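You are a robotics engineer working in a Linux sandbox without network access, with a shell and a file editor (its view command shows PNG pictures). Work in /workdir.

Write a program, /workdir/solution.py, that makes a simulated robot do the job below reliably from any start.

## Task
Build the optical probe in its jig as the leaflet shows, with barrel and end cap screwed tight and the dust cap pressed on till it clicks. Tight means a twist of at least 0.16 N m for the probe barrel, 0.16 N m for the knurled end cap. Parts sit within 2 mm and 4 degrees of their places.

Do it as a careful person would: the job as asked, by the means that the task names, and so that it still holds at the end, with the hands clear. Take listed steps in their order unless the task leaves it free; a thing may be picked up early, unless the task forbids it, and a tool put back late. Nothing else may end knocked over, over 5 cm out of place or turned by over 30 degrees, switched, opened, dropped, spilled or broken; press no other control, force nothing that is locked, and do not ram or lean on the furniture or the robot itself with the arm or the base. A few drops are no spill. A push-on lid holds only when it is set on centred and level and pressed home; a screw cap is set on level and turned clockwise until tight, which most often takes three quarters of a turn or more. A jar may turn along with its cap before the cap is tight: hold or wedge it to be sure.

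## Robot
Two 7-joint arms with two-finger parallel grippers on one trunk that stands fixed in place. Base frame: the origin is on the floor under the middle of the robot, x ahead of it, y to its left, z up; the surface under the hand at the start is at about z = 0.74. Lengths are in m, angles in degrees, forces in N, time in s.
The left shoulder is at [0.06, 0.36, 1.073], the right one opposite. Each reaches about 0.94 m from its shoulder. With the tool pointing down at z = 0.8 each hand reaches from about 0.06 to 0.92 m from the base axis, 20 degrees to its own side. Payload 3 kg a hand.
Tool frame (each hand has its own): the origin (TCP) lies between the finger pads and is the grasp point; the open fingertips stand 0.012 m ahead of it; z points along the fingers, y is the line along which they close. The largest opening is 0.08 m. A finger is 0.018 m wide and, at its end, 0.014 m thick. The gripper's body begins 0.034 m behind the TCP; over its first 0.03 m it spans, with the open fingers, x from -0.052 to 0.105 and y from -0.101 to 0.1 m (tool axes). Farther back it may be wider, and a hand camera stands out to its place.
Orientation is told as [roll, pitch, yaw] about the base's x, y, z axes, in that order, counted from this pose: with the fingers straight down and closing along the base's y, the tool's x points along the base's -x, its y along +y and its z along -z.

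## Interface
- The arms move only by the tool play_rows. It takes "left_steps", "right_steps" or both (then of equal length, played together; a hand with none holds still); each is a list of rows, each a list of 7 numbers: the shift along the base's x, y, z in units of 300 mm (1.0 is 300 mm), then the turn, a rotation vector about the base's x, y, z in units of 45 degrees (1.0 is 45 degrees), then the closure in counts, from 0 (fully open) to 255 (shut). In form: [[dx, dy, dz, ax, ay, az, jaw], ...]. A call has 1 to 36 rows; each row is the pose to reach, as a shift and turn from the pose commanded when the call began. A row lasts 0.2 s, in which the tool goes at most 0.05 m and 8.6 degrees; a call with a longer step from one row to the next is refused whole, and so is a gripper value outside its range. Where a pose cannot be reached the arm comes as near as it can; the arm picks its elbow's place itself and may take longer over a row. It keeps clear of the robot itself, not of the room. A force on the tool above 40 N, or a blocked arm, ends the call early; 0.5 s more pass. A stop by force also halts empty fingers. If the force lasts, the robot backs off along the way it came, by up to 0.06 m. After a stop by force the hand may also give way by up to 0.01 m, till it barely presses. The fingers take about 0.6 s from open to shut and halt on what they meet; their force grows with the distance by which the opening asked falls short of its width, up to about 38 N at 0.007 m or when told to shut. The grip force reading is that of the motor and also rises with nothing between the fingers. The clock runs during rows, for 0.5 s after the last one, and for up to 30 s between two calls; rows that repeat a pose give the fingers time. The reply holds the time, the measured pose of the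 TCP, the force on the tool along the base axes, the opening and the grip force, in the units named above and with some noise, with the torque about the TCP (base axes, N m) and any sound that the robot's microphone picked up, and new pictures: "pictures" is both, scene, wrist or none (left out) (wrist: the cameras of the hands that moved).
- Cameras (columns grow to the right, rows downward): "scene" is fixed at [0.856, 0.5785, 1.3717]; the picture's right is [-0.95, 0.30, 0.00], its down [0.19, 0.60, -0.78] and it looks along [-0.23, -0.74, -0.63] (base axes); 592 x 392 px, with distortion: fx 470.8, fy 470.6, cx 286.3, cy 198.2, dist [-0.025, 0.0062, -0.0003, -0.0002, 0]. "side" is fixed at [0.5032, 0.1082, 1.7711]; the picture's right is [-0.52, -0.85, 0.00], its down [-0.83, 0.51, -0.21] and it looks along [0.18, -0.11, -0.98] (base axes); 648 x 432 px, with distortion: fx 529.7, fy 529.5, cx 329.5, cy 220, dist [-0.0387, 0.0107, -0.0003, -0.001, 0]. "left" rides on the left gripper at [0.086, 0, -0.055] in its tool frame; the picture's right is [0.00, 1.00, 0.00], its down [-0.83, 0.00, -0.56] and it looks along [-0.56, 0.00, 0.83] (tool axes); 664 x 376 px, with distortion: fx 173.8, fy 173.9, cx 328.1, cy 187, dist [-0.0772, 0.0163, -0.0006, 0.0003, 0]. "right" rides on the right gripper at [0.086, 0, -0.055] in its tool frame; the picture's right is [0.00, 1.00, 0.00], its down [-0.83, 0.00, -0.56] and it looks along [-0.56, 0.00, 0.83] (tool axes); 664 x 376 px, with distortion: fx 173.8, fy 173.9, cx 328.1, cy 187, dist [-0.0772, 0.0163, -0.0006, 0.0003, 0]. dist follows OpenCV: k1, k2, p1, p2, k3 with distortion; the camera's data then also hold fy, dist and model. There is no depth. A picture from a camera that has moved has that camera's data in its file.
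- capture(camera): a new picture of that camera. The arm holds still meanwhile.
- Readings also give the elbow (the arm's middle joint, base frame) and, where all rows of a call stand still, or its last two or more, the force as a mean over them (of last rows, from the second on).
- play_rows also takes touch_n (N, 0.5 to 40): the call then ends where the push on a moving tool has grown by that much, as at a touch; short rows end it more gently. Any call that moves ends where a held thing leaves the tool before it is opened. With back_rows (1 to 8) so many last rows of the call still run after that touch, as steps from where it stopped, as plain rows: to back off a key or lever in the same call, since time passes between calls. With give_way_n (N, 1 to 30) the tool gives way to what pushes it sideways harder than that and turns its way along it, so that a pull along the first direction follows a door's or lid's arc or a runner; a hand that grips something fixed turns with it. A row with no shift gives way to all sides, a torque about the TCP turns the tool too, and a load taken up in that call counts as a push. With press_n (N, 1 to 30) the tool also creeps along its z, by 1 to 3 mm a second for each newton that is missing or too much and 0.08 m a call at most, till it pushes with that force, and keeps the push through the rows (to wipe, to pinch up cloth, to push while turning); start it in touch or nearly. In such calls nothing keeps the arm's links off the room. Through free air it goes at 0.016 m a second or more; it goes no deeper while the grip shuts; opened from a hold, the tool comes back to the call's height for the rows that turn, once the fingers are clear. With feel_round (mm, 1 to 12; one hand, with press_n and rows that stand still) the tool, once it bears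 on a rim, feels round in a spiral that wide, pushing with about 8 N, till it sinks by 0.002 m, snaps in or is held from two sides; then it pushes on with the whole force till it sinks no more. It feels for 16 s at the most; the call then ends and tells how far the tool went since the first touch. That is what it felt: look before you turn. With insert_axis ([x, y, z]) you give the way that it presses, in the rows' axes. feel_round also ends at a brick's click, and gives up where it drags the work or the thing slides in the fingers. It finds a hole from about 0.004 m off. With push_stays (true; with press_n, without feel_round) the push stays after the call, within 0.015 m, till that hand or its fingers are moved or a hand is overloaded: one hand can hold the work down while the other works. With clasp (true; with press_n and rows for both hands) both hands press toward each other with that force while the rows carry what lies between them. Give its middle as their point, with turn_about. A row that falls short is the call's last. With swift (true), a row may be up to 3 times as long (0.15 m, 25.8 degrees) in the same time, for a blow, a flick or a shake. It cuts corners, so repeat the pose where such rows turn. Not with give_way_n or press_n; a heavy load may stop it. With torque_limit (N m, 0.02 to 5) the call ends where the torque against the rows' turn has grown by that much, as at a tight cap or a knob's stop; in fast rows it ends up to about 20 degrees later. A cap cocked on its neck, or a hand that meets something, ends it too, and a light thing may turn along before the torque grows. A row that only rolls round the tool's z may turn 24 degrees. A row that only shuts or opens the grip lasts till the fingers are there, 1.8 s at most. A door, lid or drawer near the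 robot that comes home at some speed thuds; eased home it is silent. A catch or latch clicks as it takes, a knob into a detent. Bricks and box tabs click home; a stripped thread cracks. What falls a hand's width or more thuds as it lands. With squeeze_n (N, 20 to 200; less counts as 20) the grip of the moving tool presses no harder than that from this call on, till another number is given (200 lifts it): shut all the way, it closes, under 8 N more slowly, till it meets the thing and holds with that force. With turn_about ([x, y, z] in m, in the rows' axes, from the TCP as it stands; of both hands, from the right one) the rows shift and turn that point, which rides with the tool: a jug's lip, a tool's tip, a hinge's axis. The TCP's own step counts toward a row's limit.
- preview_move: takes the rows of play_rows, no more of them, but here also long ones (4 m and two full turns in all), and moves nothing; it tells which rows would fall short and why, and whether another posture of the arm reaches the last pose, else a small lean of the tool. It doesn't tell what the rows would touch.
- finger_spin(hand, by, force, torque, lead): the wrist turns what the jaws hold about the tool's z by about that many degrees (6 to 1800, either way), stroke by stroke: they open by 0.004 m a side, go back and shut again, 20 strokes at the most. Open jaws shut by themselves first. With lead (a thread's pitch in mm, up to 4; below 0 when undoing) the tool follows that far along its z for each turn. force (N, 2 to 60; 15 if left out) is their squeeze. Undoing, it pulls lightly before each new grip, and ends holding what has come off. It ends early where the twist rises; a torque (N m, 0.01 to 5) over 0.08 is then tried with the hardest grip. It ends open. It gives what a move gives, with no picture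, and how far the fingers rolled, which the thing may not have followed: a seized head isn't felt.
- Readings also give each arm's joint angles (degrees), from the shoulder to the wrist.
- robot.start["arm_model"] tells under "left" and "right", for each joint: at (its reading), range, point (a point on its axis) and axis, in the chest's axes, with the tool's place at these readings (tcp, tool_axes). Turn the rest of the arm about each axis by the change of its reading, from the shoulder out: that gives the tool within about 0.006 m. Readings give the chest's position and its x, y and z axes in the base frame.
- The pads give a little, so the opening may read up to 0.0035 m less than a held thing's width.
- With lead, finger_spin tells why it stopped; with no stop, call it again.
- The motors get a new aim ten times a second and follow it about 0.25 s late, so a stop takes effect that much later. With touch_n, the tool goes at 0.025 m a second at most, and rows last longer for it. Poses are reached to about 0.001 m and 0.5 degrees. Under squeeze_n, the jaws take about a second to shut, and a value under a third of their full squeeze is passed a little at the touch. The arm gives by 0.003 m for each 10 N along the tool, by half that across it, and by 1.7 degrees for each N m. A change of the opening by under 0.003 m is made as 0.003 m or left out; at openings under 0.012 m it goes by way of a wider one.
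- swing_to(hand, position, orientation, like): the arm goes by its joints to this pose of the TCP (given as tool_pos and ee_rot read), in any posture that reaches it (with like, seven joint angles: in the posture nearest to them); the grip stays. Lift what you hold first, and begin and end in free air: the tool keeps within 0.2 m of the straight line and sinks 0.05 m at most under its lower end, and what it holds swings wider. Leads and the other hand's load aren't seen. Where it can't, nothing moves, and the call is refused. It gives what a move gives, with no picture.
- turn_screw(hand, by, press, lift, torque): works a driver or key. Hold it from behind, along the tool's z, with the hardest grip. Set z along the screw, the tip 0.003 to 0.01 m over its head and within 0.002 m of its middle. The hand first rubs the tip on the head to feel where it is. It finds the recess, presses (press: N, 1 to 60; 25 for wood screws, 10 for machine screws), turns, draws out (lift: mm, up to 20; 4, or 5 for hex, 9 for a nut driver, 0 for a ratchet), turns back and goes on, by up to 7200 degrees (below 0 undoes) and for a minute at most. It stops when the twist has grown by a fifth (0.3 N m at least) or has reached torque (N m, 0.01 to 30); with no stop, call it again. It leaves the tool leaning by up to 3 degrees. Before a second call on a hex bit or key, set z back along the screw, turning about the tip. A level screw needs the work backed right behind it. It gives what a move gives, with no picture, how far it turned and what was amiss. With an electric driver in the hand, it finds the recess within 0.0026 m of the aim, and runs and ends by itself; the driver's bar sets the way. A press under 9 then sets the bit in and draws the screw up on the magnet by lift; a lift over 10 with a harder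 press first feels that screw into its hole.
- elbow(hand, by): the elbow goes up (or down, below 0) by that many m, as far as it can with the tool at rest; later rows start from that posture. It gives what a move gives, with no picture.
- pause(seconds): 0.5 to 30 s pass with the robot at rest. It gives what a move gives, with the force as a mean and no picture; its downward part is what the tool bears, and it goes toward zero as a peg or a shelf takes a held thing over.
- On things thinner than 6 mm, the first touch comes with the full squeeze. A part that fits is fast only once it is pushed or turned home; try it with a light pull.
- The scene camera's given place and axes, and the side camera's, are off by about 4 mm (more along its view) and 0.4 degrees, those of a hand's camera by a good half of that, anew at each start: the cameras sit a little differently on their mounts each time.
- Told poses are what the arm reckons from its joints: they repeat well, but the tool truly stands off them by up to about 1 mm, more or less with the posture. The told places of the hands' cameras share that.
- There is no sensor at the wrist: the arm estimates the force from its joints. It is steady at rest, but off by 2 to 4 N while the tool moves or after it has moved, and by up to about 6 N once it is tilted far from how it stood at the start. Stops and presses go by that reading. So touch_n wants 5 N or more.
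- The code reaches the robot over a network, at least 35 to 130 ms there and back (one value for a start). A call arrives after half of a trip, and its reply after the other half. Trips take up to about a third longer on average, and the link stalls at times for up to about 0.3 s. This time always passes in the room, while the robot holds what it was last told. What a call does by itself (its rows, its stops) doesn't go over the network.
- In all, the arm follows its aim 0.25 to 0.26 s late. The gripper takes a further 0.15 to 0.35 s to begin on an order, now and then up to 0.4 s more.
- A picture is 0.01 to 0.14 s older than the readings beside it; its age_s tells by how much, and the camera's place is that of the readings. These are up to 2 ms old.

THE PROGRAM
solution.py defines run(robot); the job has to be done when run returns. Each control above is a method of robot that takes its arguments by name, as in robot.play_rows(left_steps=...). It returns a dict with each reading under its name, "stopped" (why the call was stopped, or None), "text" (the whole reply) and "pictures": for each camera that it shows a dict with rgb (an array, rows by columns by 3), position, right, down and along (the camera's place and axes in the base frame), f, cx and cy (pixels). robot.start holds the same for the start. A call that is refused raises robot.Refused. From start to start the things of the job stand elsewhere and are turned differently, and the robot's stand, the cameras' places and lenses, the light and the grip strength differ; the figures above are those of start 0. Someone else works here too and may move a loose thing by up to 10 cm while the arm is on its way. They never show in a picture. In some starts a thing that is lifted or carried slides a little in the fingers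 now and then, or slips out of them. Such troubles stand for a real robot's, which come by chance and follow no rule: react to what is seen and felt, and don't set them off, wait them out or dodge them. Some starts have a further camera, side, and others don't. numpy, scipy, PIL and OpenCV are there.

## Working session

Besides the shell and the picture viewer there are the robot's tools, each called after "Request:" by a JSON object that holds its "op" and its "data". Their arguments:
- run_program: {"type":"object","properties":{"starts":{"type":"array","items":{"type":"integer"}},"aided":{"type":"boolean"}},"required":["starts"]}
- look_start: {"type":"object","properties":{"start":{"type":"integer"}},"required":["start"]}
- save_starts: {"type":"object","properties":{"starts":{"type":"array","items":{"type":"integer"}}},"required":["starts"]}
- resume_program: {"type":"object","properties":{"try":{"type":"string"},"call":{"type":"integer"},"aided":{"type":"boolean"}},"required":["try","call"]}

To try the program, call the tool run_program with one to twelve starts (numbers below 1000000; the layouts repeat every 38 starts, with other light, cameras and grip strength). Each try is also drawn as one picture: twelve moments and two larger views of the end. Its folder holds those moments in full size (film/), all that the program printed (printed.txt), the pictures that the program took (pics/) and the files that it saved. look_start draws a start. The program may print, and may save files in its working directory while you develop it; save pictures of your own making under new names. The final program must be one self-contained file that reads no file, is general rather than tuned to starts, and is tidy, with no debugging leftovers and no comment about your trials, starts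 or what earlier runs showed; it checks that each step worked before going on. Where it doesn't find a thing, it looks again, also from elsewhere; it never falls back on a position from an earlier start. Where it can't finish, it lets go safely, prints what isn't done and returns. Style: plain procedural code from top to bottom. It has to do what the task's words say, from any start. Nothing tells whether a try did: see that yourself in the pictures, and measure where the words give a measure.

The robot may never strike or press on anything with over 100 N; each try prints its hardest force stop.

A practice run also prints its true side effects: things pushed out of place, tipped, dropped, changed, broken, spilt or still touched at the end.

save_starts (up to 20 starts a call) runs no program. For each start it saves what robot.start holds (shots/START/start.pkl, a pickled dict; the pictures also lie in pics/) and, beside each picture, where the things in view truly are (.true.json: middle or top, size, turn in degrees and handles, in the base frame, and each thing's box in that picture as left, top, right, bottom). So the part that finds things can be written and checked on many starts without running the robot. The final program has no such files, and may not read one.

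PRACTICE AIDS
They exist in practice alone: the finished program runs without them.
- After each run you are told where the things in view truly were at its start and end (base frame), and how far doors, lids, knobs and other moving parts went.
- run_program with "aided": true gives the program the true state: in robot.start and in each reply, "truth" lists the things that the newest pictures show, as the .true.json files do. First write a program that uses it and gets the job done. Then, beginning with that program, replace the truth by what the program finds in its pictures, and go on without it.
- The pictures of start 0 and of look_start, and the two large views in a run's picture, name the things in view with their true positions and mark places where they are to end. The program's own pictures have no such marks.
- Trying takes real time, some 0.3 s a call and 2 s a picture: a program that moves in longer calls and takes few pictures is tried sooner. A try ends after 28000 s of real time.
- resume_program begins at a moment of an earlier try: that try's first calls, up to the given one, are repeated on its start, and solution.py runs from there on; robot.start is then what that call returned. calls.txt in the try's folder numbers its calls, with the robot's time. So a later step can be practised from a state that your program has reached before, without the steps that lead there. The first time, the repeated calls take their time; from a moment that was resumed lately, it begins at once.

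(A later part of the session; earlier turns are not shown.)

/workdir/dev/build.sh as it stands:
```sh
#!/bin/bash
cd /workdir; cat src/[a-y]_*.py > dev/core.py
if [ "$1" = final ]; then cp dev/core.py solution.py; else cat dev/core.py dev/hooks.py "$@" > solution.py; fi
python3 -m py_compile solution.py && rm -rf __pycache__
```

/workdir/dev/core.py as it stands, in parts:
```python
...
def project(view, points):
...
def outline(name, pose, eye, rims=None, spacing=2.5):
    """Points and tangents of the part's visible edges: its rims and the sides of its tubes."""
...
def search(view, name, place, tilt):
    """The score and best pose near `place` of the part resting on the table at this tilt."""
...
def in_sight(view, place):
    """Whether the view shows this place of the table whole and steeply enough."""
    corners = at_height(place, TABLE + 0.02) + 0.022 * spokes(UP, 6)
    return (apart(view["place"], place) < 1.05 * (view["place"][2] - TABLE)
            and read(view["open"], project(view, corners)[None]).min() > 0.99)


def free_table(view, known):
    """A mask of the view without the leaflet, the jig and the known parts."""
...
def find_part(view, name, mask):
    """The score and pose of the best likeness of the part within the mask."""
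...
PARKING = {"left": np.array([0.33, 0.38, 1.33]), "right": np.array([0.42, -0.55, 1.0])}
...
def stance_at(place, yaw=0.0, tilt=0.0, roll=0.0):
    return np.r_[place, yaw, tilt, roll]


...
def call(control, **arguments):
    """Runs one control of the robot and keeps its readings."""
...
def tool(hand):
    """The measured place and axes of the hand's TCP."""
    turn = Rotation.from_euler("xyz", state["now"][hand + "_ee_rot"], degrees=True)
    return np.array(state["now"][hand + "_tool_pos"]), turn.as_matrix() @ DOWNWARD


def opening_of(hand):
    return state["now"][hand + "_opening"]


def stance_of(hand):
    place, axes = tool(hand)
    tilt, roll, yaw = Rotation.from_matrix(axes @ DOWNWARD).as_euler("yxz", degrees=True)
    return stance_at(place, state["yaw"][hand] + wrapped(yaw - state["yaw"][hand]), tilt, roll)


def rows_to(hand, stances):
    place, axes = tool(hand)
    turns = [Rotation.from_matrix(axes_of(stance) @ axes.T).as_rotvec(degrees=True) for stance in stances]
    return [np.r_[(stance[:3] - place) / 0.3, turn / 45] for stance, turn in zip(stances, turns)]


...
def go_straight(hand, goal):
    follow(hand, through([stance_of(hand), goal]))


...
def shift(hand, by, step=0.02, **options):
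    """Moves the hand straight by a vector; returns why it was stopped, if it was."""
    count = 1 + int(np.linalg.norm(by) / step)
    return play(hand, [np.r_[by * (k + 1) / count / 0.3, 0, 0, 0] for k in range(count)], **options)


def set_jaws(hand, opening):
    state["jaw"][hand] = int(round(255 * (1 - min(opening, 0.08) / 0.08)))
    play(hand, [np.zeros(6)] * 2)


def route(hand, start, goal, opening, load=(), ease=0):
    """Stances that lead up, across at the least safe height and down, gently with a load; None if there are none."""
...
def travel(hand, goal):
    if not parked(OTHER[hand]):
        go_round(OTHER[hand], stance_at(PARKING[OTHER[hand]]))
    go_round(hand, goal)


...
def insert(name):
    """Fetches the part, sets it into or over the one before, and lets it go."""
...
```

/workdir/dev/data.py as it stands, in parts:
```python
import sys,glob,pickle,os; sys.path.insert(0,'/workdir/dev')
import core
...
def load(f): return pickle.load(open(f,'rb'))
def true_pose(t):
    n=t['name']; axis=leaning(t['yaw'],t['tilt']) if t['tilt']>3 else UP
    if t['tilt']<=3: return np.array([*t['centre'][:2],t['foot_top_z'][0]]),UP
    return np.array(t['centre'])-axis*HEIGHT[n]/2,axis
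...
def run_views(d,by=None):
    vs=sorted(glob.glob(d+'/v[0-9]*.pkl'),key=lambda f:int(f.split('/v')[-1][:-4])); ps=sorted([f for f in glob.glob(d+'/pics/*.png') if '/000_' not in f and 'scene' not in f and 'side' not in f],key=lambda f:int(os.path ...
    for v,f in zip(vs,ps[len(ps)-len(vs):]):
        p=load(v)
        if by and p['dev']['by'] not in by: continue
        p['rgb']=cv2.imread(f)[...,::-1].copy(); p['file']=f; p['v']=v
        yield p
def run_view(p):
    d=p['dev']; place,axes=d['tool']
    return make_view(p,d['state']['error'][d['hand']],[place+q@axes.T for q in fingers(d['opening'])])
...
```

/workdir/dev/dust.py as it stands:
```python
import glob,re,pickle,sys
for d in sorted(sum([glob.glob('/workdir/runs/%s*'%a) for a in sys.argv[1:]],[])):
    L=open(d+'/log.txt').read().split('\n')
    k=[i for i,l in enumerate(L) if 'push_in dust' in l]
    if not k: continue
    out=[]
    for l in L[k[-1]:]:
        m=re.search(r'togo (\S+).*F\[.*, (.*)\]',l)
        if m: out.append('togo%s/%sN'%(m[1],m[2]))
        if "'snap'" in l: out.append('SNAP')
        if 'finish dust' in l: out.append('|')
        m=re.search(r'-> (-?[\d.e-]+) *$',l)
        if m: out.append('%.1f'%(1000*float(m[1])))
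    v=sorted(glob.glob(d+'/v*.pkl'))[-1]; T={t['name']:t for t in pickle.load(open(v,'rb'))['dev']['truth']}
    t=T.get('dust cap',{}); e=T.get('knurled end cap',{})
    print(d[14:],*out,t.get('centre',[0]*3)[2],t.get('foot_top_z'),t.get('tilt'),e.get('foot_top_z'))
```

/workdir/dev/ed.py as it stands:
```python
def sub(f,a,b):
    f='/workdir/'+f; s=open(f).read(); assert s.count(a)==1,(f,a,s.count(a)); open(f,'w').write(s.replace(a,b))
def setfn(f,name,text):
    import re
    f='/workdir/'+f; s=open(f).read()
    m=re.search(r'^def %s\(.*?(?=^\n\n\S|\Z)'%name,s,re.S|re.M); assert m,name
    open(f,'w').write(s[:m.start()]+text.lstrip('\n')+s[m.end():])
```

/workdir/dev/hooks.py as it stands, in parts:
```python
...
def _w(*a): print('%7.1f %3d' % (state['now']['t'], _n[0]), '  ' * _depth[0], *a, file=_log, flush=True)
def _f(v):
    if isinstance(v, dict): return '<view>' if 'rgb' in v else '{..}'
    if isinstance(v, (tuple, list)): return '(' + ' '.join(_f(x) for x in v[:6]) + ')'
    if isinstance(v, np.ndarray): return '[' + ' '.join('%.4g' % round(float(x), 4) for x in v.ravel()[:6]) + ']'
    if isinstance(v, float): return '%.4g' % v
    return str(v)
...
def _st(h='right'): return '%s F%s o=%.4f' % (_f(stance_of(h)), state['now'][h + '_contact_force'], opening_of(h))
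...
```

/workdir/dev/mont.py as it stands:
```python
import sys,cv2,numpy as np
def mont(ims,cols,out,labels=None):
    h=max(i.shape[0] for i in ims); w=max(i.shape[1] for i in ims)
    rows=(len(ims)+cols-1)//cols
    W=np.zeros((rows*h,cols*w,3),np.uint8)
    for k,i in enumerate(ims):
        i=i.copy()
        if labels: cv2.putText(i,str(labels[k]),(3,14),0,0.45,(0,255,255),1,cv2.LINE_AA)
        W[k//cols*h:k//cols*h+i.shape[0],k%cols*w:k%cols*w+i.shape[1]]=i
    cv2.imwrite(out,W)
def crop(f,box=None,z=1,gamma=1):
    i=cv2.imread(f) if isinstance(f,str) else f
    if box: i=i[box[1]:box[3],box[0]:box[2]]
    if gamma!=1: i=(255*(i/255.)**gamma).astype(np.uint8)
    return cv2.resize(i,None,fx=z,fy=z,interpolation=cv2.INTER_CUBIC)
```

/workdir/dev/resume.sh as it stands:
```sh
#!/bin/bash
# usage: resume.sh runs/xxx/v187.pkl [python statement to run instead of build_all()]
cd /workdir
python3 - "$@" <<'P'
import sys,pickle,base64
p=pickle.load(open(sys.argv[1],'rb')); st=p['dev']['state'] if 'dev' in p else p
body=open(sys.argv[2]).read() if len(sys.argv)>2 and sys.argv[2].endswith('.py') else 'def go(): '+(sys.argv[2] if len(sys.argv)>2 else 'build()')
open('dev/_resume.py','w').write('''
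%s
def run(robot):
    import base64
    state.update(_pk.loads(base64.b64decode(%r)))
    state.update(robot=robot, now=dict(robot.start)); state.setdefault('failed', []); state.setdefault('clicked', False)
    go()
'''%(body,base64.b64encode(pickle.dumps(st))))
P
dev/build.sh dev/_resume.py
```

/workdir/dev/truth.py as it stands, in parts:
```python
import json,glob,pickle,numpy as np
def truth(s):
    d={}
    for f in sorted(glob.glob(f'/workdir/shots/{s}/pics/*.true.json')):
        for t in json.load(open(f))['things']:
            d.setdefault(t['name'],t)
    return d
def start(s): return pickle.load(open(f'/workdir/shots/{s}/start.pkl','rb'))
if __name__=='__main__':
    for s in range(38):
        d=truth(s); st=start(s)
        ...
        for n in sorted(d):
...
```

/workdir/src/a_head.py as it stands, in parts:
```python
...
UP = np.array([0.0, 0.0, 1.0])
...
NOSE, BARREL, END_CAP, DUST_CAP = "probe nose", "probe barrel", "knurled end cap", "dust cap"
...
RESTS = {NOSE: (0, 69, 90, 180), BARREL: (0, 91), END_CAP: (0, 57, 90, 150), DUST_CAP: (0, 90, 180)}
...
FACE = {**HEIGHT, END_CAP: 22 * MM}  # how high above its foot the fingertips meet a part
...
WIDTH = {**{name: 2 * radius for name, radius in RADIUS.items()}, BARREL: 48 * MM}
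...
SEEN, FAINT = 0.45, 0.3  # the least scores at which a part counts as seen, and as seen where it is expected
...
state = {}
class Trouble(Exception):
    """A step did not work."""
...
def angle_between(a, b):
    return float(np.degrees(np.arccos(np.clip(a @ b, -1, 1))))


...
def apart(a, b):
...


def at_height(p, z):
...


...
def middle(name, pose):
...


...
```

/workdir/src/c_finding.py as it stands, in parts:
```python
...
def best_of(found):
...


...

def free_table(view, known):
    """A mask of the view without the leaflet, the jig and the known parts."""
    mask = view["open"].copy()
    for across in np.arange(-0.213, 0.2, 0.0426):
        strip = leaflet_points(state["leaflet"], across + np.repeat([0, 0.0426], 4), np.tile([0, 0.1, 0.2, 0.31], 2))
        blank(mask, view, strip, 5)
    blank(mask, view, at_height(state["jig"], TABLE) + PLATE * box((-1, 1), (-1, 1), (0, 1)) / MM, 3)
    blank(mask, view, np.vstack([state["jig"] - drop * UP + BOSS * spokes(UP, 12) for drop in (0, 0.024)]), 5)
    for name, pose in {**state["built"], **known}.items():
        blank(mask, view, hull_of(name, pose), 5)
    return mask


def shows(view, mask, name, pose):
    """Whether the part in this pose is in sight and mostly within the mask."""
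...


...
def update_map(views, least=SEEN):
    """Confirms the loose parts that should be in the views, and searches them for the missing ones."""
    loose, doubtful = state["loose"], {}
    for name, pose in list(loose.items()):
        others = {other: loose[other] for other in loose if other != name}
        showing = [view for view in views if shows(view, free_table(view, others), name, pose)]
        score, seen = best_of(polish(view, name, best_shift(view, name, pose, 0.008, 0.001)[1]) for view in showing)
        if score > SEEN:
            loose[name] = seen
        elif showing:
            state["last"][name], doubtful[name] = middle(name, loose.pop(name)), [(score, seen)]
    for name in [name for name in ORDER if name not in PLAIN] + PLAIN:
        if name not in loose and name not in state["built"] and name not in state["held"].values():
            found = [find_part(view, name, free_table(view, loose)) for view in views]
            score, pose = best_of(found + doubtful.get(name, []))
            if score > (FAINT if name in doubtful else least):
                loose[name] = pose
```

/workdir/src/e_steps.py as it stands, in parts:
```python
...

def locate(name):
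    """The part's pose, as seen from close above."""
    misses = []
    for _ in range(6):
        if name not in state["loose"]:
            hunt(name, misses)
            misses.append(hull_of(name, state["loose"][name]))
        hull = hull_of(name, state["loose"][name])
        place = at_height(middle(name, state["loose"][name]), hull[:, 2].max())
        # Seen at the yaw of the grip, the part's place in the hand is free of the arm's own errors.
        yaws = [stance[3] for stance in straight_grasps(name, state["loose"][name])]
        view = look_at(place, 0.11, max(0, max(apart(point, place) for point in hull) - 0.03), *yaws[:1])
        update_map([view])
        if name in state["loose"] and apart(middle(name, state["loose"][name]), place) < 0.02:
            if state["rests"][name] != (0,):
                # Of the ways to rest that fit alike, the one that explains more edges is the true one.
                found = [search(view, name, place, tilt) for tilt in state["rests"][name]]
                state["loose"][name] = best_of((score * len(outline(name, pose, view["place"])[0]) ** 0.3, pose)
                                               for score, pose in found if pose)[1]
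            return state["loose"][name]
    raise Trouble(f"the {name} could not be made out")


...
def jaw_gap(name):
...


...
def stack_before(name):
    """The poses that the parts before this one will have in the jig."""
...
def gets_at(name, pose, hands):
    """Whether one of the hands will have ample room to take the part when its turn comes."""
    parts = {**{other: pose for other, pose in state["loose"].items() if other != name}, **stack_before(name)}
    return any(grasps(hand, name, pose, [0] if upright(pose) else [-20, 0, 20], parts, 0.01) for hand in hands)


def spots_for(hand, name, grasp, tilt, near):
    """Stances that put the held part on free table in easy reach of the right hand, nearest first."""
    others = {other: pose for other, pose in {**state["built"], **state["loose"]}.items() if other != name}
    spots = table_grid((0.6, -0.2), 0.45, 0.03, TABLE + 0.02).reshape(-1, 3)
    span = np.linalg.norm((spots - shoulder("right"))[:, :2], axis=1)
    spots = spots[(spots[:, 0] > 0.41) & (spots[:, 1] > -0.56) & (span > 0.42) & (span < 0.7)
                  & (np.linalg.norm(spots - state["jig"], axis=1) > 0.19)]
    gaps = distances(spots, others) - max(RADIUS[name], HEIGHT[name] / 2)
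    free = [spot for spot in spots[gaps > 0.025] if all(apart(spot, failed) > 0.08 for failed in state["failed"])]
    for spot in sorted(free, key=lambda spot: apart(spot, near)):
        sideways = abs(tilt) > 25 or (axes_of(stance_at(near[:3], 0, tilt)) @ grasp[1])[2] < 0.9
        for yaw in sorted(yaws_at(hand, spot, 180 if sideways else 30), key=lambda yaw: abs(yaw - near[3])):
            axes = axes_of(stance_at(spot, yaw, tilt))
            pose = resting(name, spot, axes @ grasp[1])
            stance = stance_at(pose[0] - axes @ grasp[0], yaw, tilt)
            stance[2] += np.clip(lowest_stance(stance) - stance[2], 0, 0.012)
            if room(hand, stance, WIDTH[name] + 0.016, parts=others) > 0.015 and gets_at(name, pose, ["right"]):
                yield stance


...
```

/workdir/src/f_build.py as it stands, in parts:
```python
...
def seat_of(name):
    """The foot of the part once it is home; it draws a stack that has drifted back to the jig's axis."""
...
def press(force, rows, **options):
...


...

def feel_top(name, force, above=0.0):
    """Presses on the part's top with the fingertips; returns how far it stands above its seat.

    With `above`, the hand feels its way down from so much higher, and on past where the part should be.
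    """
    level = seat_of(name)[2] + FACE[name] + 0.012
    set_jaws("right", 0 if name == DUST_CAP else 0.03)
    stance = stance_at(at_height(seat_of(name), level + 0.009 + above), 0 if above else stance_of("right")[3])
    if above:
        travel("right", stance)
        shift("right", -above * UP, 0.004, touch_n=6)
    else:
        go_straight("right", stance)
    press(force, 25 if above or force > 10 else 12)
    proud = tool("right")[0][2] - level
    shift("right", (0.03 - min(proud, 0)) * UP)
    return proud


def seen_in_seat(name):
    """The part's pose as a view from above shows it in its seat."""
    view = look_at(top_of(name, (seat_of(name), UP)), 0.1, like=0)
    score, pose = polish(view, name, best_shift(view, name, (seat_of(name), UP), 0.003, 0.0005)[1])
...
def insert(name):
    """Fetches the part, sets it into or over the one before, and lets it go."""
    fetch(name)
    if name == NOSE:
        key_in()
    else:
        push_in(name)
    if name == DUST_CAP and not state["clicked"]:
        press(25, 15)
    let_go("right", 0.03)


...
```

```bash
cd /workdir; sed -n 1,75p runs/041_start34/log.txt | cut -c9-190
```

```text
  0  survey
 14    -> None prob:3 lens:1 spac:4 aper:2 lens:2 baff:1 filt:4 pres:2 prob:4 end:6 dust:2
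 14  measure_jig
 29    -> None [ 0.6096 -0.099   0.776 ] 30.2 [-0.3  0.2  4.4  2.1  1.2 -3.2]
 29  locate dust cap
 31    -> ([0.7282 -0.1115 0.74] [0 0 1]) truth err [-0.8  0.5  0. ] tilt 0/0
 31  move_aside dust cap ([0.7282 -0.1115 0.74] [0 0 1]) stand=False
 31    take right dust cap [0.7282 -0.1115 0.756 20.4 0 0]
 40      -> None grasp ([-0.0001 -0 0.0165] [0 0 -1]) o=0.0168
 40    put_down right [0.6 -0.29 0.756 7.386 0 0]
 45  insert probe nose
 45    fetch probe nose
 45      locate probe nose
 47        -> ([0.6881 -0.2346 0.74] [0 0 1]) truth err [-0.9  0.4  0.5] tilt 0/0
 47      take right probe nose [0.6881 -0.2346 0.779 -3.705 0 0]
 55        -> None grasp ([-0.0001 0 0.0394] [0.0017 -0 -1]) o=0.0490
 55    key_in
 55      hex_yaw
 56          ! play_rows stopped in row 5 (right hand): the held thing left the tool; the commanded pose is now the measured one 
 56          slip at [0.3302 0.38 1.33 -0.2 0 0.1] F[-0.1, -0.6, 0.1] o=0.0801 [0.6847 -0.2287 0.8512 -3.401 -0.1 -0.3] F[-1.2, 0.0, 1.5] o=0.0221
 56        TROUBLE the probe nose slipped out of the fingers
 56  make_safe
 56  review_stack probe nose
 56    feel_top probe nose 8 0.05
 59      press 8 25
 60        -> None [0.6092 -0.0985 0.7891 -0 -0.1 0] F[-1.9, -0.8, 7.8] o=0.0300
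 61      -> -0.0239 
 61    -> False 
 61  insert probe nose
 61    fetch probe nose
 61      locate probe nose
 61        hunt probe nose ()
 65        -> ([0.6937 -0.305 0.765] [0.0379 -0.9993 0]) truth err [ -9.4 -24.5  -6. ] tilt 148/90 az -102
 65      move_aside probe nose ([0.6937 -0.305 0.765] [0.0379 -0.9993 0])
 65        take right probe nose [0.6952 -0.345 0.769 92.17 -25 0]
 68          TROUBLE the probe nose is no longer where it was
 68  make_safe
 68  review_stack probe nose
 68    feel_top probe nose 8 0.05
 71      press 8 25
 72        -> None [0.6099 -0.099 0.7889 -0.1 0 0] F[-2.9, -1.2, 7.5] o=0.0302
 73      -> -0.0241 
 73    -> False 
 86  insert probe nose
 86    fetch probe nose
 86      locate probe nose
 89        -> ([0.6972 -0.3394 0.789] [0 0 -1]) truth err [ -6.8 -34.4  -6.5] tilt 148/180 az -14
 89      move_aside probe nose ([0.6972 -0.3394 0.789] [0 0 -1])
 89        take right probe nose [0.6972 -0.3394 0.7615 91.85 -5 0]
 98          TROUBLE the probe nose is not between the fingers
 98  make_safe
100  review_stack probe nose
100    feel_top probe nose 8 0.05
103      press 8 25
104        -> None [0.6097 -0.0988 0.7895 -0.1 -0.1 0] F[-0.2, -0.2, 2.6] o=0.0300
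105      -> -0.0235 
105    -> False 
118  insert probe nose
118    fetch probe nose
118      locate probe nose
121        -> ([0.6966 -0.3421 0.789] [0 0 -1]) truth err [ -7.4 -37.1  -6.5] tilt 148/180 az -13
121      move_aside probe nose ([0.6966 -0.3421 0.789] [0 0 -1])
121        take right probe nose [0.6966 -0.3421 0.7615 121.6 -5 0]
127          TROUBLE the probe nose is not between the fingers
127  make_safe
129  review_stack probe nose
129    feel_top probe nose 8 0.05
132      press 8 25
133        -> None [0.6098 -0.0988 0.7893 0.0005 0.3 -0.1] F[0.1, 1.1, 3.0] o=0.0297
134      -> -0.0237 
134    -> False 
147  insert probe nose
147    fetch probe nose
147      locate probe nose
150        -> ([0.705 -0.3572 0.789] [0 0 -1]) truth err [ 27.  -46.2   0.5] tilt 180/180 az -6
```

```bash
cd /workdir && for s in 200 147; do echo == $s; awk '/insert dust cap/{f=1} f{print; if(++n>'$([ $s = 200 ] && echo 34 || echo 62)')exit}' runs/041_start$s/log.txt | cut -c9-190; done; python3 dev/dust.py 041 | cut -c1-150
```

```text
== 200
394  insert dust cap
394    fetch dust cap
394      locate dust cap
396        -> ([0.7186 -0.2882 0.74] [0 0 1]) truth err [1.6 0.8 0. ] tilt 0/0
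396      take right dust cap [0.7186 -0.2882 0.756 6.226 0 0]
403        -> None grasp ([-0.0002 -0 0.0161] [0.0035 -0 -1]) o=0.0169
403    push_in dust cap
405      check_grasp
406        ->  slid [-0.2  1.2  0.1] truth err [1.6 1.4 0. ] tilt 0/0
411      pressed_in dust cap
411        press 10 14
412          -> None togo -0.8 [0.6615 -0.0502 0.9413 0.3 0 0.2] F[1.2, 1.5, 10.5] o=0.0169
412        -> True 
412    press 25 15
413        ! play_rows  {'heard': 'snap'}
413      -> None togo -3.2 [0.6626 -0.0494 0.9389 0.2014 -0.4 0.2] F[-0.8, -0.2, 25.1] o=0.0170
415  finish dust cap
415    feel_top dust cap 28
417      press 28 25
418        -> None [0.6637 -0.0478 0.9509 0.1026 -0.5 0.3] F[0.2, -1.0, 20.7] o=0.0165
419      -> -0.0051 
419    TROUBLE the dust cap is not home
419  make_safe
419  review_stack dust cap
419    feel_top dust cap 8 0.05
422      press 8 25
423        -> None [0.662 -0.0491 0.951 0.1993 -0.2 -0.2] F[0.8, -1.0, 1.3] o=0.0165
424      -> -0.005 
424    -> False 
424  insert dust cap
424    fetch dust cap
424      locate dust cap
424        hunt dust cap ()
434            elbow left [-0.084, 0.26, 1.3481] [0.3304 0.3809 1.33 0.0002 0.1 -0.1]
437            elbow left [0.2848, 0.364, 1.309] [0.7197 0.2202 0.97 -0.1 0 -0.1]
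== 147
480  insert dust cap
480    fetch dust cap
480      locate dust cap
482        -> ([0.6297 0.0123 0.74] [0 0 1]) truth err [-0.3  2.3  0. ] tilt 0/0
482      take right dust cap [0.6297 0.0123 0.756 3.166 0 0]
491        -> None grasp ([0.0001 -0 0.0156] [0.0035 -0 -1]) o=0.0173
491    push_in dust cap
492        SOUND ['heard: thud']
492        ! play_rows stopped in row 8 (right hand): the held thing left the tool; the commanded pose is now the measured one {'heard': 'thud'}
492        slip at [0.3301 0.38 1.33 -0.1997 -0.2 0.1] F[1.7, -1.0, -3.5] o=0.0643 [0.6299 0.012 0.8943 3.201 0.2 -0.2] F[-0.7, 0.5, -0.5] o=0.0000
492      TROUBLE the dust cap slipped out of the fingers
492  make_safe
492  review_stack dust cap
492    feel_top dust cap 8 0.05
495      press 8 25
496        -> None [0.7596 -0.1475 0.9481 0.0997 -0.2 -0.1] F[-1.7, -0.2, 7.4] o=0.0000
497      -> -0.0079 
497    -> False 
497  insert dust cap
497    fetch dust cap
497      locate dust cap
497        hunt dust cap ()
501        -> ([0.6267 0.015 0.74] [0 0 1]) truth err [-0.3  2.   0. ] tilt 0/0
501      take right dust cap [0.6267 0.015 0.756 3.495 0 0]
510        -> None grasp ([-0 0 0.016] [0.0052 0 -1]) o=0.0170
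510    push_in dust cap
516      check_grasp
517        ->  slid [-0.  2.  0.] truth err [ 0.2  2.3 -0.5] tilt 0/0
518      pressed_in dust cap
518        press 10 14
519          -> None togo -1.3 [0.761 -0.1498 0.9407 0.0003 0.2 -0.1] F[-2.1, 0.2, 10.5] o=0.0170
519        -> True 
519    press 25 15
520        ! play_rows  {'heard': 'snap'}
520      -> None togo -3.4 [0.7619 -0.1488 0.9386 0 -0.4 0] F[-2.9, -1.1, 25.2] o=0.0170
522  finish dust cap
522    feel_top dust cap 28
524      press 28 25
525        -> None [0.7629 -0.1476 0.9502 -0.0012 -0.7 -0.1] F[-2.5, -2.4, 21.5] o=0.0167
526      -> -0.0058 
526    TROUBLE the dust cap is not home
526  make_safe
529  review_stack dust cap
529    feel_top dust cap 8 0.05
532      press 8 25
533        -> None [0.7602 -0.1474 0.956 0.0002 -0.1 0.1] F[-0.7, 0.7, 7.9] o=0.0000
534      -> -2.22e-16 
534    -> True 
534  finish dust cap
534    feel_top dust cap 28
536      press 28 25
537        -> None [0.7613 -0.1472 0.9561 0.0017 -0.5 0.2] F[-4.7, -0.2, 27.3] o=0.0000
538      -> 0.0001 
540    -> None off [0.06 0.33] truth err [-0.1  2.6  0. ] tilt 0/0
540  make_safe
541    elbow left [-0.086, 0.2601, 1.3479] [0.3299 0.3803 1.33 -0.1998 -0.1 0.1]
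542  make_safe
041_start116 togo-1.9/10.0N SNAP togo-3.0/23.6N | -0.3 0.934 [0.924, 0.944] 0 [0.902, 0.936]
041_start118 SNAP togo-1.7/10.1N | 0.4 0.934 [0.924, 0.944] 0 [0.902, 0.936]
041_start121 SNAP togo-1.9/11.3N | 0.8 0.934 [0.924, 0.944] 0 [0.902, 0.936]
041_start126 SNAP togo-1.7/9.2N | -0.1 0.934 [0.924, 0.944] 0 [0.902, 0.936]
041_start147 togo-1.3/10.5N SNAP togo-3.4/25.2N | -5.8 -0.0 | 0.1 0.934 [0.924, 0.944] 0 [0.902, 0.936]
041_start200 togo-0.8/10.5N SNAP togo-3.2/25.1N | -5.1 -5.0 -30.4 -31.2 -25.6 -23.6 -23.3 -26.1 -23.1 -24.9 -18.2 -22.3 -22.8 -17.8 -3.2 -23.9 -19.7 -
041_start300 SNAP togo-1.5/10.4N | 0.7 0.934 [0.924, 0.944] 0 [0.902, 0.936]
041_start35 SNAP togo-2.3/10.7N | 0.2 0.934 [0.924, 0.944] 0 [0.902, 0.936]
041_start36 SNAP togo-1.8/10.5N | 0.4 0.934 [0.924, 0.944] 0 [0.902, 0.936]
041_start37 SNAP togo-2.1/11.1N | 0.3 0.934 [0.924, 0.944] 0 [0.902, 0.936]
041_start400 togo-1.2/10.3N SNAP togo-2.0/25.4N | 1.1 0.934 [0.924, 0.944] 0 [0.902, 0.936]
```

```bash
cd /workdir && ls runs/041_start200/s4[01]*.pkl; sed -n 410,420p runs/041_start200/calls.txt; cat > dev/go.py <<'P'
def go():
    _w('start', _st())
    set_jaws('right', WIDTH[DUST_CAP] + 0.016); _w('opened', _st())
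    shift('right', 0.03 * UP); _w('risen', _st())
    set_jaws('right', 0); _w('shut', _st())
P
dev/resume.sh runs/041_start200/s415.pkl dev/go.py
```

```text
runs/041_start200/s403.pkl
runs/041_start200/s415.pkl
runs/041_start200/s419.pkl
410 918.7 s play_rows
411 920.0 s play_rows
412 923.3 s play_rows
413 926.9 s play_rows
414 928.8 s play_rows
415 929.8 s play_rows
416 931.2 s play_rows
417 932.4 s play_rows
418 938.0 s play_rows
419 939.1 s play_rows
420 940.1 s play_rows
```

Request:
{"op": "resume_program", "data": {"try": "041_start200", "call": 413, "aided": true}}

```text
start 200: the program ran to its end; ended at 931 s after 3 calls; force stops 0; side effects: op dust is still touched; picture: runs/042_start200/film.png
truly, at the start (base frame, m): probe nose middle [0.52, 0.247, 0.764], turned 110.0 degrees; blue lens cell middle [0.428, -0.132, 0.751], turned -95.0 degrees; spacer tube middle [0.774, -0.007, 0.753], turned -16.0 degrees; red aperture stop middle [0.487, -0.339, 0.749], turned -80.0 degrees; green lens cell middle [0.533, -0.049, 0.75], turned 112.0 degrees; black baffle ring middle [0.708, -0.205, 0.749], turned 149.0 degrees; purple filter cell middle [0.544, 0.359, 0.749], turned 118.0 degrees; pressure ring middle [0.614, 0.057, 0.749], turned -37.0 degrees; probe barrel middle [0.732, 0.233, 0.765], turned 46.0 degrees; knurled end cap middle [0.625, -0.29, 0.757], turned 86.0 degrees; dust cap middle [0.717, -0.289, 0.75], turned -103.0 degrees; probe leaflet middle [0.949, -0.002, 0.873], turned -89.0 degrees
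truly, at the end (base frame, m): probe nose middle [0.66, -0.05, 0.776], turned 91.0 degrees; blue lens cell middle [0.66, -0.05, 0.806], turned -96.0 degrees; spacer tube middle [0.66, -0.05, 0.824], turned -12.0 degrees; red aperture stop middle [0.66, -0.05, 0.84], turned -82.0 degrees; green lens cell middle [0.66, -0.049, 0.853], turned 108.0 degrees; black baffle ring middle [0.66, -0.049, 0.867], turned 138.0 degrees; purple filter cell middle [0.66, -0.049, 0.879], turned 122.0 degrees; pressure ring middle [0.66, -0.049, 0.892], turned 2.0 degrees; probe barrel middle [0.66, -0.05, 0.85], turned 67.0 degrees; knurled end cap middle [0.66, -0.05, 0.919], turned 80.0 degrees; dust cap middle [0.66, -0.05, 0.934], turned -109.0 degrees; probe leaflet middle [0.949, -0.002, 0.873], turned -89.0 degrees
```

```bash
cd /workdir && cat $(ls -d runs/*_start200 | tail -1)/log.txt
```

```text
  926.9   0  start [0.6628 -0.0494 0.939 0.2014 -0.4 0.2] F[-0.8, -0.2, 25.1] o=0.0170
  928.8   1  opened [0.6638 -0.0492 0.9382 0.2014 -0.4 0.2] F[1.1, 0.3, 1.8] o=0.0341
  929.8   2  risen [0.6608 -0.0501 0.9548 0.1997 0.2 0.1] F[1.5, -0.6, 0.0] o=0.0341
  931.2   3  shut [0.6607 -0.05 0.9548 0.1997 0.2 0.1] F[1.5, -0.5, 0.2] o=0.0165
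```

```bash
cd /workdir && grep -E "\-> \(|take right|TROUBLE" runs/041_start34/log.txt | tail -14 | cut -c9-150; python3 - <<'P'
import sys; sys.path.insert(0,'/workdir/dev')
from data import *
t=[]
for p in run_views('runs/041_start34',('look_at',)):
    st=p['dev']['state']; v=run_view(p); n=int(p['v'][-7:-4])
    if n<60: continue
    T={x['name']:x for x in p['dev']['truth']}
    im=p['rgb'][...,::-1].copy()
    c=project(v,np.array([0.69,-0.33,0.76])).astype(int)
    x0,y0=np.clip(c[0]-80,0,500),np.clip(c[1]-70,0,230)
    crop=cv2.resize(im[y0:y0+140,x0:x0+160],None,fx=2.2,fy=2.2,interpolation=cv2.INTER_CUBIC); cv2.putText(crop,str(n),(3,15),0,.5,(0,0,255),1); t.append(crop)
    print(n,[(k[:9],middle(k,st['loose'][k])[:2],round(angle_between(st['loose'][k][1],UP))) if k in st['loose'] else None for k in (NOSE,'pressure ring')],[(T[k]['centre'],T[k]['tilt']) for k in (NOSE,'pressure ring') if k in T])
t=t[:8]
while len(t)%4: t.append(t[0]*0)
cv2.imwrite('/tmp/leaf.png',np.vstack([np.hstack(t[i:i+4]) for i in range(0,len(t),4)]))
P
```

```text
121        take right probe nose [0.6966 -0.3421 0.7615 121.6 -5 0]
127          TROUBLE the probe nose is not between the fingers
150        -> ([0.705 -0.3572 0.789] [0 0 -1]) truth err [ 27.  -46.2   0.5] tilt 180/180 az -6
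150        take right probe nose [0.705 -0.3572 0.7615 90.25 -5 0]
159          TROUBLE the probe nose is not between the fingers
182        -> ([0.7053 -0.361 0.789] [0 0 -1]) truth err [ 27.3 -50.    0.5] tilt 180/180 az -6
182        take right probe nose [0.7053 -0.361 0.7615 119.9 -5 0]
191          TROUBLE the probe nose is not between the fingers
214        -> ([0.705 -0.3627 0.789] [0 0 -1]) truth err [ 27.  -51.7   0.5] tilt 180/180 az -6
214        take right probe nose [0.705 -0.3627 0.7615 149.8 -5 0]
220          TROUBLE the probe nose is not between the fingers
246        -> ([0.7016 -0.3637 0.789] [0 0 -1]) truth err [ 23.6 -52.7   0.5] tilt 180/180 az -6
246        take right probe nose [0.7016 -0.3637 0.7615 119.7 -5 0]
255          TROUBLE the probe nose is not between the fingers
63 [None, ('pressure ', array([ 0.7  , -0.343]), 0)] [([0.704, -0.305, 0.771], 148), ([0.703, -0.349, 0.749], 0)]
65 [('probe nos', array([ 0.708, -0.309]), 180), ('pressure ', array([ 0.703, -0.349]), 0)] [([0.704, -0.305, 0.771], 148), ([0.703, -0.349, 0.749], 0)]
89 [('probe nos', array([ 0.695, -0.33 ]), 90), ('pressure ', array([ 0.703, -0.348]), 0)] [([0.704, -0.305, 0.771], 148), ([0.703, -0.349, 0.749], 0)]
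121 [('probe nos', array([ 0.697, -0.339]), 180), ('pressure ', array([ 0.703, -0.348]), 0)] [([0.704, -0.305, 0.771], 148), ([0.702, -0.349, 0.749], 0)]
150 [('probe nos', array([ 0.697, -0.342]), 180), ('pressure ', array([ 0.703, -0.348]), 0)] [([0.678, -0.311, 0.764], 180), ([0.712, -0.365, 0.749], 0)]
182 [('probe nos', array([ 0.705, -0.357]), 180), ('pressure ', array([ 0.703, -0.348]), 0)] [([0.678, -0.311, 0.764], 180), ([0.711, -0.365, 0.749], 0)]
214 [('probe nos', array([ 0.705, -0.361]), 180), ('pressure ', array([ 0.703, -0.348]), 0)] [([0.678, -0.311, 0.764], 180), ([0.711, -0.365, 0.749], 0)]
246 [('probe nos', array([ 0.705, -0.363]), 180), ('pressure ', array([ 0.703, -0.348]), 0)] [([0.678, -0.311, 0.764], 180), ([0.709, -0.368, 0.749], 0)]
```

View /tmp/leaf.png

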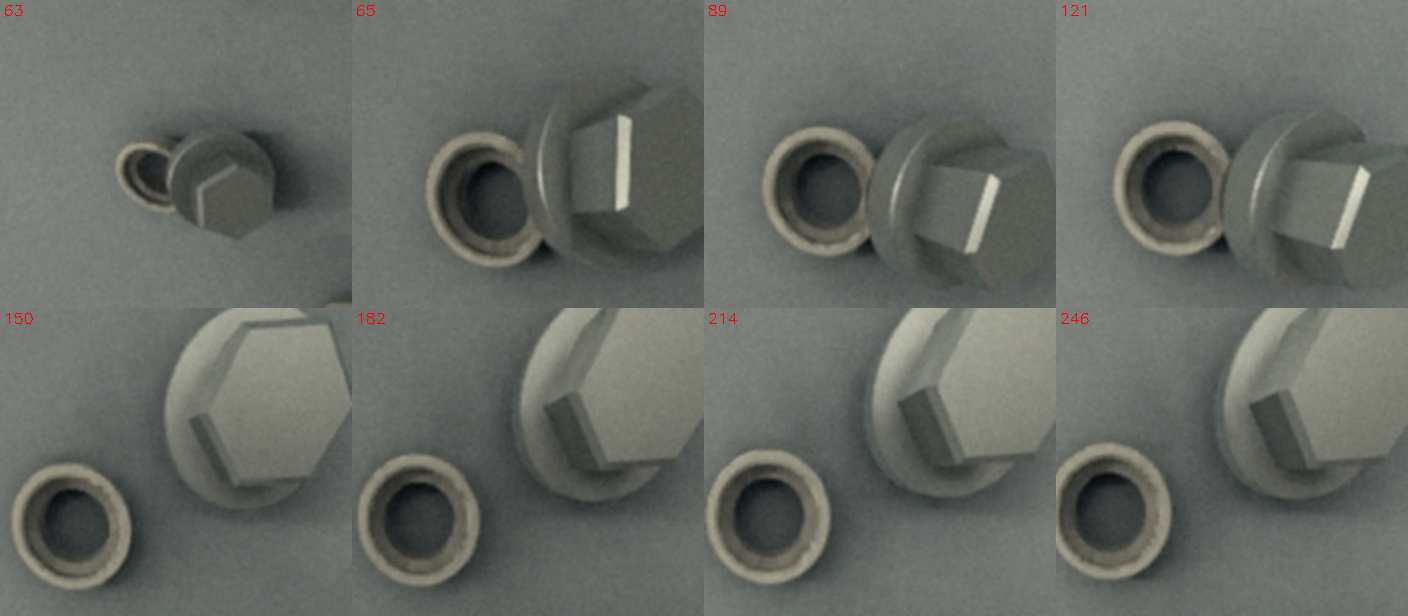

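```bash
cd /workdir && cat > /tmp/t.py <<'P'
import sys; sys.path.insert(0,'/workdir/dev')
from data import *
for p in run_views('runs/041_start34',('look_at','look_around')):
    st=p['dev']['state']; n=int(p['v'][-7:-4])
    if n<60 or n>185: continue
    T={x['name']:x for x in p['dev']['truth']}
    if NOSE not in T: continue
    state.clear(); state.update(st); v=run_view(p)
    if not in_sight(v,np.array(T[NOSE]['centre'])): continue
    others={k:q for k,q in st['loose'].items() if k!=NOSE}; others['pressure ring']=true_pose(T['pressure ring'])
    mask=free_table(v,others); vm={**v,'edges':v['edges']*mask[...,None]}
    out=[]
    for tilt in RESTS[NOSE]:
        s,q=search(vm,NOSE,np.array(T[NOSE]['centre']),tilt)
        if q: out.append('t%d %.2f e%.0f n%d'%(tilt,s,1000*apart(middle(NOSE,q),T[NOSE]['centre']),len(outline(NOSE,q,v['place'])[0])))
    s,q=find_part(v,NOSE,mask)
    print(n,p['dev']['by'],T[NOSE]['tilt'],*out,'| find %.2f'%s,q and 'e%.0f t%.0f'%(1000*apart(middle(NOSE,q),T[NOSE]['centre']),angle_between(q[1],UP)),sep='  ')
P
python3 /tmp/t.py
```

```text
63  look_at  148  t69 0.31 e11 n248  t90 0.29 e10 n179  t180 0.35 e3 n135  | find 0.35  e3 t180
65  look_at  148  t69 0.00 e22 n237  t90 0.27 e21 n143  t180 0.30 e1 n104  | find 0.29  e7 t180
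75  look_around  148  t69 0.32 e16 n185  t90 0.35 e1 n176  t180 0.35 e8 n133  | find 0.35  e1 t90
81  look_around  148  t69 0.32 e4 n249  t90 0.35 e2 n168  t180 0.43 e0 n155  | find 0.43  e0 t180
89  look_at  148  t69 0.26 e16 n238  t90 0.28 e11 n241  t180 0.35 e6 n116  | find 0.36  e5 t180
107  look_around  148  t69 0.33 e17 n185  t90 0.32 e9 n176  t180 0.32 e7 n133  | find 0.33  e17 t69
113  look_around  148  t69 0.32 e4 n251  t90 0.34 e2 n169  t180 0.42 e3 n156  | find 0.42  e3 t180
121  look_at  148  t69 0.27 e12 n143  t90 0.28 e11 n172  t180 0.35 e8 n122  | find 0.35  e8 t180
136  look_around  180  t69 0.26 e24 n185  t90 0.26 e3 n249  t180 0.47 e3 n134  | find 0.47  e3 t180
142  look_around  180  t69 0.32 e8 n179  t90 0.32 e7 n168  t180 0.52 e1 n155  | find 0.52  e1 t180
150  look_at  180  t69 0.31 e4 n241  t90 0.33 e9 n241  t180 0.61 e2 n115  | find 0.61  e2 t180
168  look_around  180  t69 0.24 e8 n252  t90 0.27 e5 n177  t180 0.46 e4 n134  | find 0.46  e4 t180
174  look_around  180  t69 0.28 e1 n180  t90 0.32 e1 n167  t180 0.54 e0 n155  | find 0.54  e0 t180
```

```bash
cd /workdir && sed -i 's/for tilt in RESTS\[NOSE\]:/for tilt in (30,120,135,150,165,180):/; s/n>185/n>151/' /tmp/t.py && python3 /tmp/t.py | cut -c1-200; grep -n -B12 -A6 "forearm" runs/041_start37/log.txt | cut -c9-200; grep -n -B8 -A16 "met something" runs/041_start126/log.txt | cut -c9-170
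```

```text
63  look_at  148  t120 0.34 e4 n150  t135 0.41 e4 n134  t150 0.44 e1 n128  t165 0.42 e5 n128  t180 0.35 e3 n135  | find 0.35  e3 t180
65  look_at  148  t120 0.28 e13 n169  t135 0.27 e14 n159  t150 0.31 e10 n129  t165 0.33 e9 n119  t180 0.30 e1 n104  | find 0.29  e7 t180
75  look_around  148  t120 0.35 e11 n143  t135 0.41 e4 n131  t150 0.45 e4 n140  t165 0.42 e9 n140  t180 0.35 e8 n133  | find 0.35  e1 t90
81  look_around  148  t30 0.00 e23 n252  t120 0.37 e2 n132  t135 0.39 e2 n128  t150 0.45 e1 n134  t165 0.45 e12 n135  t180 0.43 e0 n155  | find 0.43  e0 t180
89  look_at  148  t120 0.29 e15 n151  t135 0.27 e9 n146  t150 0.32 e1 n146  t165 0.32 e9 n131  t180 0.35 e6 n116  | find 0.36  e5 t180
107  look_around  148  t120 0.35 e4 n144  t135 0.39 e4 n132  t150 0.44 e4 n138  t165 0.40 e2 n133  t180 0.32 e7 n133  | find 0.33  e17 t69
113  look_around  148  t30 0.00 e25 n253  t120 0.39 e2 n134  t135 0.36 e12 n129  t150 0.46 e1 n135  t165 0.49 e12 n134  t180 0.42 e3 n156  | find 0.42  e3 t180
121  look_at  148  t120 0.32 e8 n146  t135 0.30 e4 n150  t150 0.34 e1 n153  t165 0.34 e6 n114  t180 0.35 e8 n122  | find 0.35  e8 t180
136  look_around  180  t120 0.31 e8 n162  t135 0.34 e5 n170  t150 0.41 e3 n135  t165 0.51 e2 n134  t180 0.47 e3 n134  | find 0.47  e3 t180
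142  look_around  180  t30 0.00 e24 n251  t120 0.34 e8 n134  t135 0.42 e19 n134  t150 0.49 e20 n133  t165 0.47 e14 n133  t180 0.52 e1 n155  | find 0.52  e1 t180
150  look_at  180  t120 0.41 e10 n170  t135 0.45 e8 n159  t150 0.43 e4 n124  t165 0.53 e1 n104  t180 0.61 e2 n115  | find 0.61  e2 t180
9  29    -> None [ 0.6603 -0.2018  0.776 ] 30.1 [-1.4  1.6  5.1  3.1  5.3 -3. ]
9  29  insert probe nose
9  29    fetch probe nose
9  29      locate probe nose
5  33        -> ([0.8417 0.0846 0.74] [0 0 1]) truth err [-3.3  1.6  0.5] tilt 0/0
5  33      move_aside probe nose ([0.8417 0.0846 0.74] [0 0 1])
.5  33        take left probe nose [0.8417 0.0846 0.779 -4.411 -20 0]
.8  43          -> None grasp ([0.0132 -0 0.0366] [-0.3453 -0 -0.9385]) o=0.0484
.8  43        put_down left [0.54 0.07 0.779 -1.139 -20 0]
.9  45            elbow left [0.175, 0.1969, 1.332] [0.5405 0.0696 0.851 -0.9632 -20 0.3759]
.9  50      locate probe nose
.3  51          elbow left [0.209, 0.2068, 1.3201] [0.5403 0.07 0.819 -1.266 -20 0.094]
.7  52          ! play_rows stopped in row 11 (left hand): the arm was blocked (forearm on something outside); the commanded pose is now the measured one 
.7  52        TROUBLE the left hand did not get there (stopped in row 11 (left hand): the arm was blocked (forearm on something outside); the commanded pose is now the measured one)
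.7  52  make_safe
.7  52  review_stack probe nose
.7  52    feel_top probe nose 8 0.05
.3  54        elbow left [-0.035, 0.449, 1.3721] [0.4221 0.2424 1.104 -0.7469 -9 -0.2963]
.2  57      press 8 25
.8  58        -> None [0.6605 -0.2015 0.7882 0.1 0 0] F[-3.2, -1.8, 7.7] o=0.0298
9.3 280      move_aside probe barrel ([0.661 -0.0173 0.7664] [0.9713 -0.2374 -0.0175])
9.3 280        take right probe barrel [0.694 -0.0253 0.7678 -13.74 0 -8]
4.6 289          -> None grasp ([0.0341 0 0.0017] [-0.9997 0 0.0245]) o=0.0475
4.6 289        put_down right [0.6151 0.0607 0.7678 -54.94 0 0]
7.5 294      locate probe barrel
8.9 296        -> ([0.5945 0.0869 0.7664] [0.5935 -0.8046 -0.0175]) truth err [ 1.8 -1.   0.3] tilt 91/91 az 90
8.9 296      move_aside probe barrel ([0.5945 0.0869 0.7664] [0.5935 -0.8046 -0.0175])
8.9 296        take right probe barrel [0.6574 0.0016 0.7665 -53.58 20 0]
7.1 300          TROUBLE the hand met something beside the probe barrel
7.1 300  make_safe
9.4 302  review_stack probe barrel
9.4 302    feel_top probe barrel 8 0.05
7.2 305      press 8 25
2.8 306        -> None [0.7128 -0.1511 0.9128 -0.0007 0.2 0.2] F[0.5, 0.3, 7.0] o=0.0307
3.7 307      -> -0.0092 
3.7 307    -> False 
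3.7 307  insert probe barrel
3.7 307    fetch probe barrel
3.7 307      locate probe barrel
6.2 309        -> ([0.5946 0.0875 0.7664] [0.5921 -0.8057 -0.0175]) truth err [ 1.9 -0.5  0.3] tilt 91/91 az 90
6.2 309      move_aside probe barrel ([0.5946 0.0875 0.7664] [0.5921 -0.8057 -0.0175])
6.2 309        take right probe barrel [0.6432 0.0214 0.7719 126.3 -20 0]
3.6 318          -> None grasp ([-0.0758 0 0.033] [0.9461 -0 -0.3239]) o=0.0475
3.6 318        put_down right [0.5956 0.0755 0.8219 128.5 71 0]
1.0 324      locate probe barrel
```

```bash
cd /workdir && python3 - <<'P'
import sys; sys.path.insert(0,'dev')
from ed import *
setfn('src/f_build.py','feel_top','''def feel_top(name, force, above=0.0):
    """Presses on the part's top with the fingertips; returns how far it stands above its seat.

    With `above`, the hand feels its way down from so much higher, and on past where the part should be.
    """
    level, gap = seat_of(name)[2] + FACE[name] + 0.012, 0 if name == DUST_CAP else 0.03
    stance = stance_at(at_height(seat_of(name), level + 0.009 + above), 0 if above else stance_of("right")[3])
    if above:
        travel("right", stance)
    else:
        go_straight("right", stance)
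    set_jaws("right", gap)
    if opening_of("right") > gap + 0.004:
        set_jaws("right", jaw_gap(name))
        raise Trouble(f"the fingers caught on the {name}")
    if above:
        shift("right", -above * UP, 0.004, touch_n=6)
    press(force, 25 if above or force > 10 else 12)
    proud = tool("right")[0][2] - level
    shift("right", (0.03 - min(proud, 0)) * UP)
    return proud
''')
sub('src/f_build.py','press(25, 15)','press(18, 15)')
sub('src/e_steps.py','''            if state["rests"][name] != (0,):
                # Of the ways to rest that fit alike, the one that explains more edges is the true one.
                found = [search(view, name, place, tilt) for tilt in state["rests"][name]]
                state["loose"][name] = best_of((score * len(outline(name, pose, view["place"])[0]) ** 0.3, pose)
                                               for score, pose in found if pose)[1]
''','''            if state["rests"][name] != (0,):
                state["loose"][name] = how_it_lies(view, name, place) or state["loose"][name]
''')
sub('src/e_steps.py','def locate(name):','''def how_it_lies(view, name, place):
    """Of the poses in which a fallen part can rest, or lean on another, the one that explains the most edges."""
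    view = {**view, "edges": view["edges"] * free_table(view, loose_but(name))[..., None]}
    found = [search(view, name, place, tilt) for tilt in state["rests"][name]]
    if best_of(found)[0] < SEEN and name != BARREL:
        found += [search(view, name, place, tilt) for tilt in (30, 150)]
    return best_of((score * len(outline(name, pose, view["place"])[0]) ** 0.3, pose) for score, pose in found if pose)[1]


def locate(name):''')
sub('src/c_finding.py','def free_table(view','''def loose_but(name):
    return {other: pose for other, pose in state["loose"].items() if other != name}


def free_table(view''')
sub('src/c_finding.py','''        others = {other: loose[other] for other in loose if other != name}
        showing = [view for view in views if shows(view, free_table(view, others), name, pose)]''','''        showing = [view for view in views if shows(view, free_table(view, loose_but(name)), name, pose)]''')
sub('src/e_steps.py','''{**{other: pose for other, pose in state["loose"].items() if other != name}, **stack_before(name)}''','''{**loose_but(name), **stack_before(name)}''')
sub('src/e_steps.py','''{other: pose for other, pose in {**state["built"], **state["loose"]}.items() if other != name}''','''{**state["built"], **loose_but(name)}''')
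P
ls runs/041_start37/s0[45]*.pkl; sed -n 49,54p runs/041_start37/calls.txt;  python3 -c "
import pickle
st=pickle.load(open('shots/37/start.pkl','rb'))
for c,p in st['pictures'].items(): print(c,p['position'])
"; cat > dev/go.py <<'P'
def go():
    state['held'].clear(); state['jaw']['left']=50
    def say(): _w(_st('left'), state['now']['left_elbow'], state['now']['left_joint angles'])
    say()
    way = route('left', stance_of('left'), stance_at(PARKING['left']), 0.064)
    _w([_f(s) for s in way[::3]])
    r = call('play_rows', left_steps=[[*map(float, row), 50] for row in rows_to('left', way[:20] + way[19:20] * 2)], pictures='both')
    _w(r['text']); say()
P
dev/resume.sh runs/041_start37/s052.pkl dev/go.py
```

```text
runs/041_start37/s043.pkl
runs/041_start37/s052.pkl
runs/041_start37/s059.pkl
49 106.7 s play_rows
50 107.9 s play_rows
51 109.3 s elbow
52 112.7 s play_rows
53 114.2 s play_rows
54 115.3 s elbow
scene [0.9425 0.4537 1.459 ]
right [ 0.4489 -0.298   1.0441]
left [0.555  0.1672 1.1489]
side [ 0.093  -0.1355  2.1008]
```

Request:
{"op": "resume_program", "data": {"try": "041_start37", "call": 51, "aided": true}}

```text
start 37: the program ran to its end; ended at 112 s after 1 calls; force stops 0; side effects: none; picture: runs/043_start37/film.png
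truly, at the start (base frame, m): probe nose middle [0.845, 0.083, 0.764], turned 95.0 degrees; blue lens cell middle [0.754, -0.176, 0.751], turned 108.0 degrees; spacer tube middle [0.55, -0.288, 0.753], turned -23.0 degrees; red aperture stop middle [0.572, -0.461, 0.749], turned 61.0 degrees; green lens cell middle [0.616, 0.103, 0.75], turned -19.0 degrees; black baffle ring middle [0.787, -0.514, 0.749], turned 16.0 degrees; purple filter cell middle [0.718, -0.076, 0.749], turned 101.0 degrees; pressure ring middle [0.78, -0.285, 0.749], turned 14.0 degrees; probe barrel middle [0.5, -0.091, 0.765], turned 113.0 degrees; knurled end cap middle [0.469, -0.276, 0.757], turned 54.0 degrees; dust cap middle [0.577, 0.012, 0.75], turned -163.0 degrees; probe leaflet middle [0.956, -0.26, 0.873], turned -90.0 degrees
truly, at the end (base frame, m): probe nose middle [0.543, 0.07, 0.764], turned 99.0 degrees; blue lens cell middle [0.754, -0.176, 0.751], turned 108.0 degrees; spacer tube middle [0.55, -0.288, 0.753], turned -23.0 degrees; red aperture stop middle [0.572, -0.461, 0.749], turned 61.0 degrees; green lens cell middle [0.616, 0.103, 0.75], turned -19.0 degrees; black baffle ring middle [0.787, -0.514, 0.749], turned 16.0 degrees; purple filter cell middle [0.718, -0.076, 0.749], turned 101.0 degrees; pressure ring middle [0.78, -0.285, 0.749], turned 14.0 degrees; probe barrel middle [0.5, -0.091, 0.765], turned 113.0 degrees; knurled end cap middle [0.469, -0.276, 0.757], turned 54.0 degrees; dust cap middle [0.577, 0.012, 0.75], turned -163.0 degrees
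```

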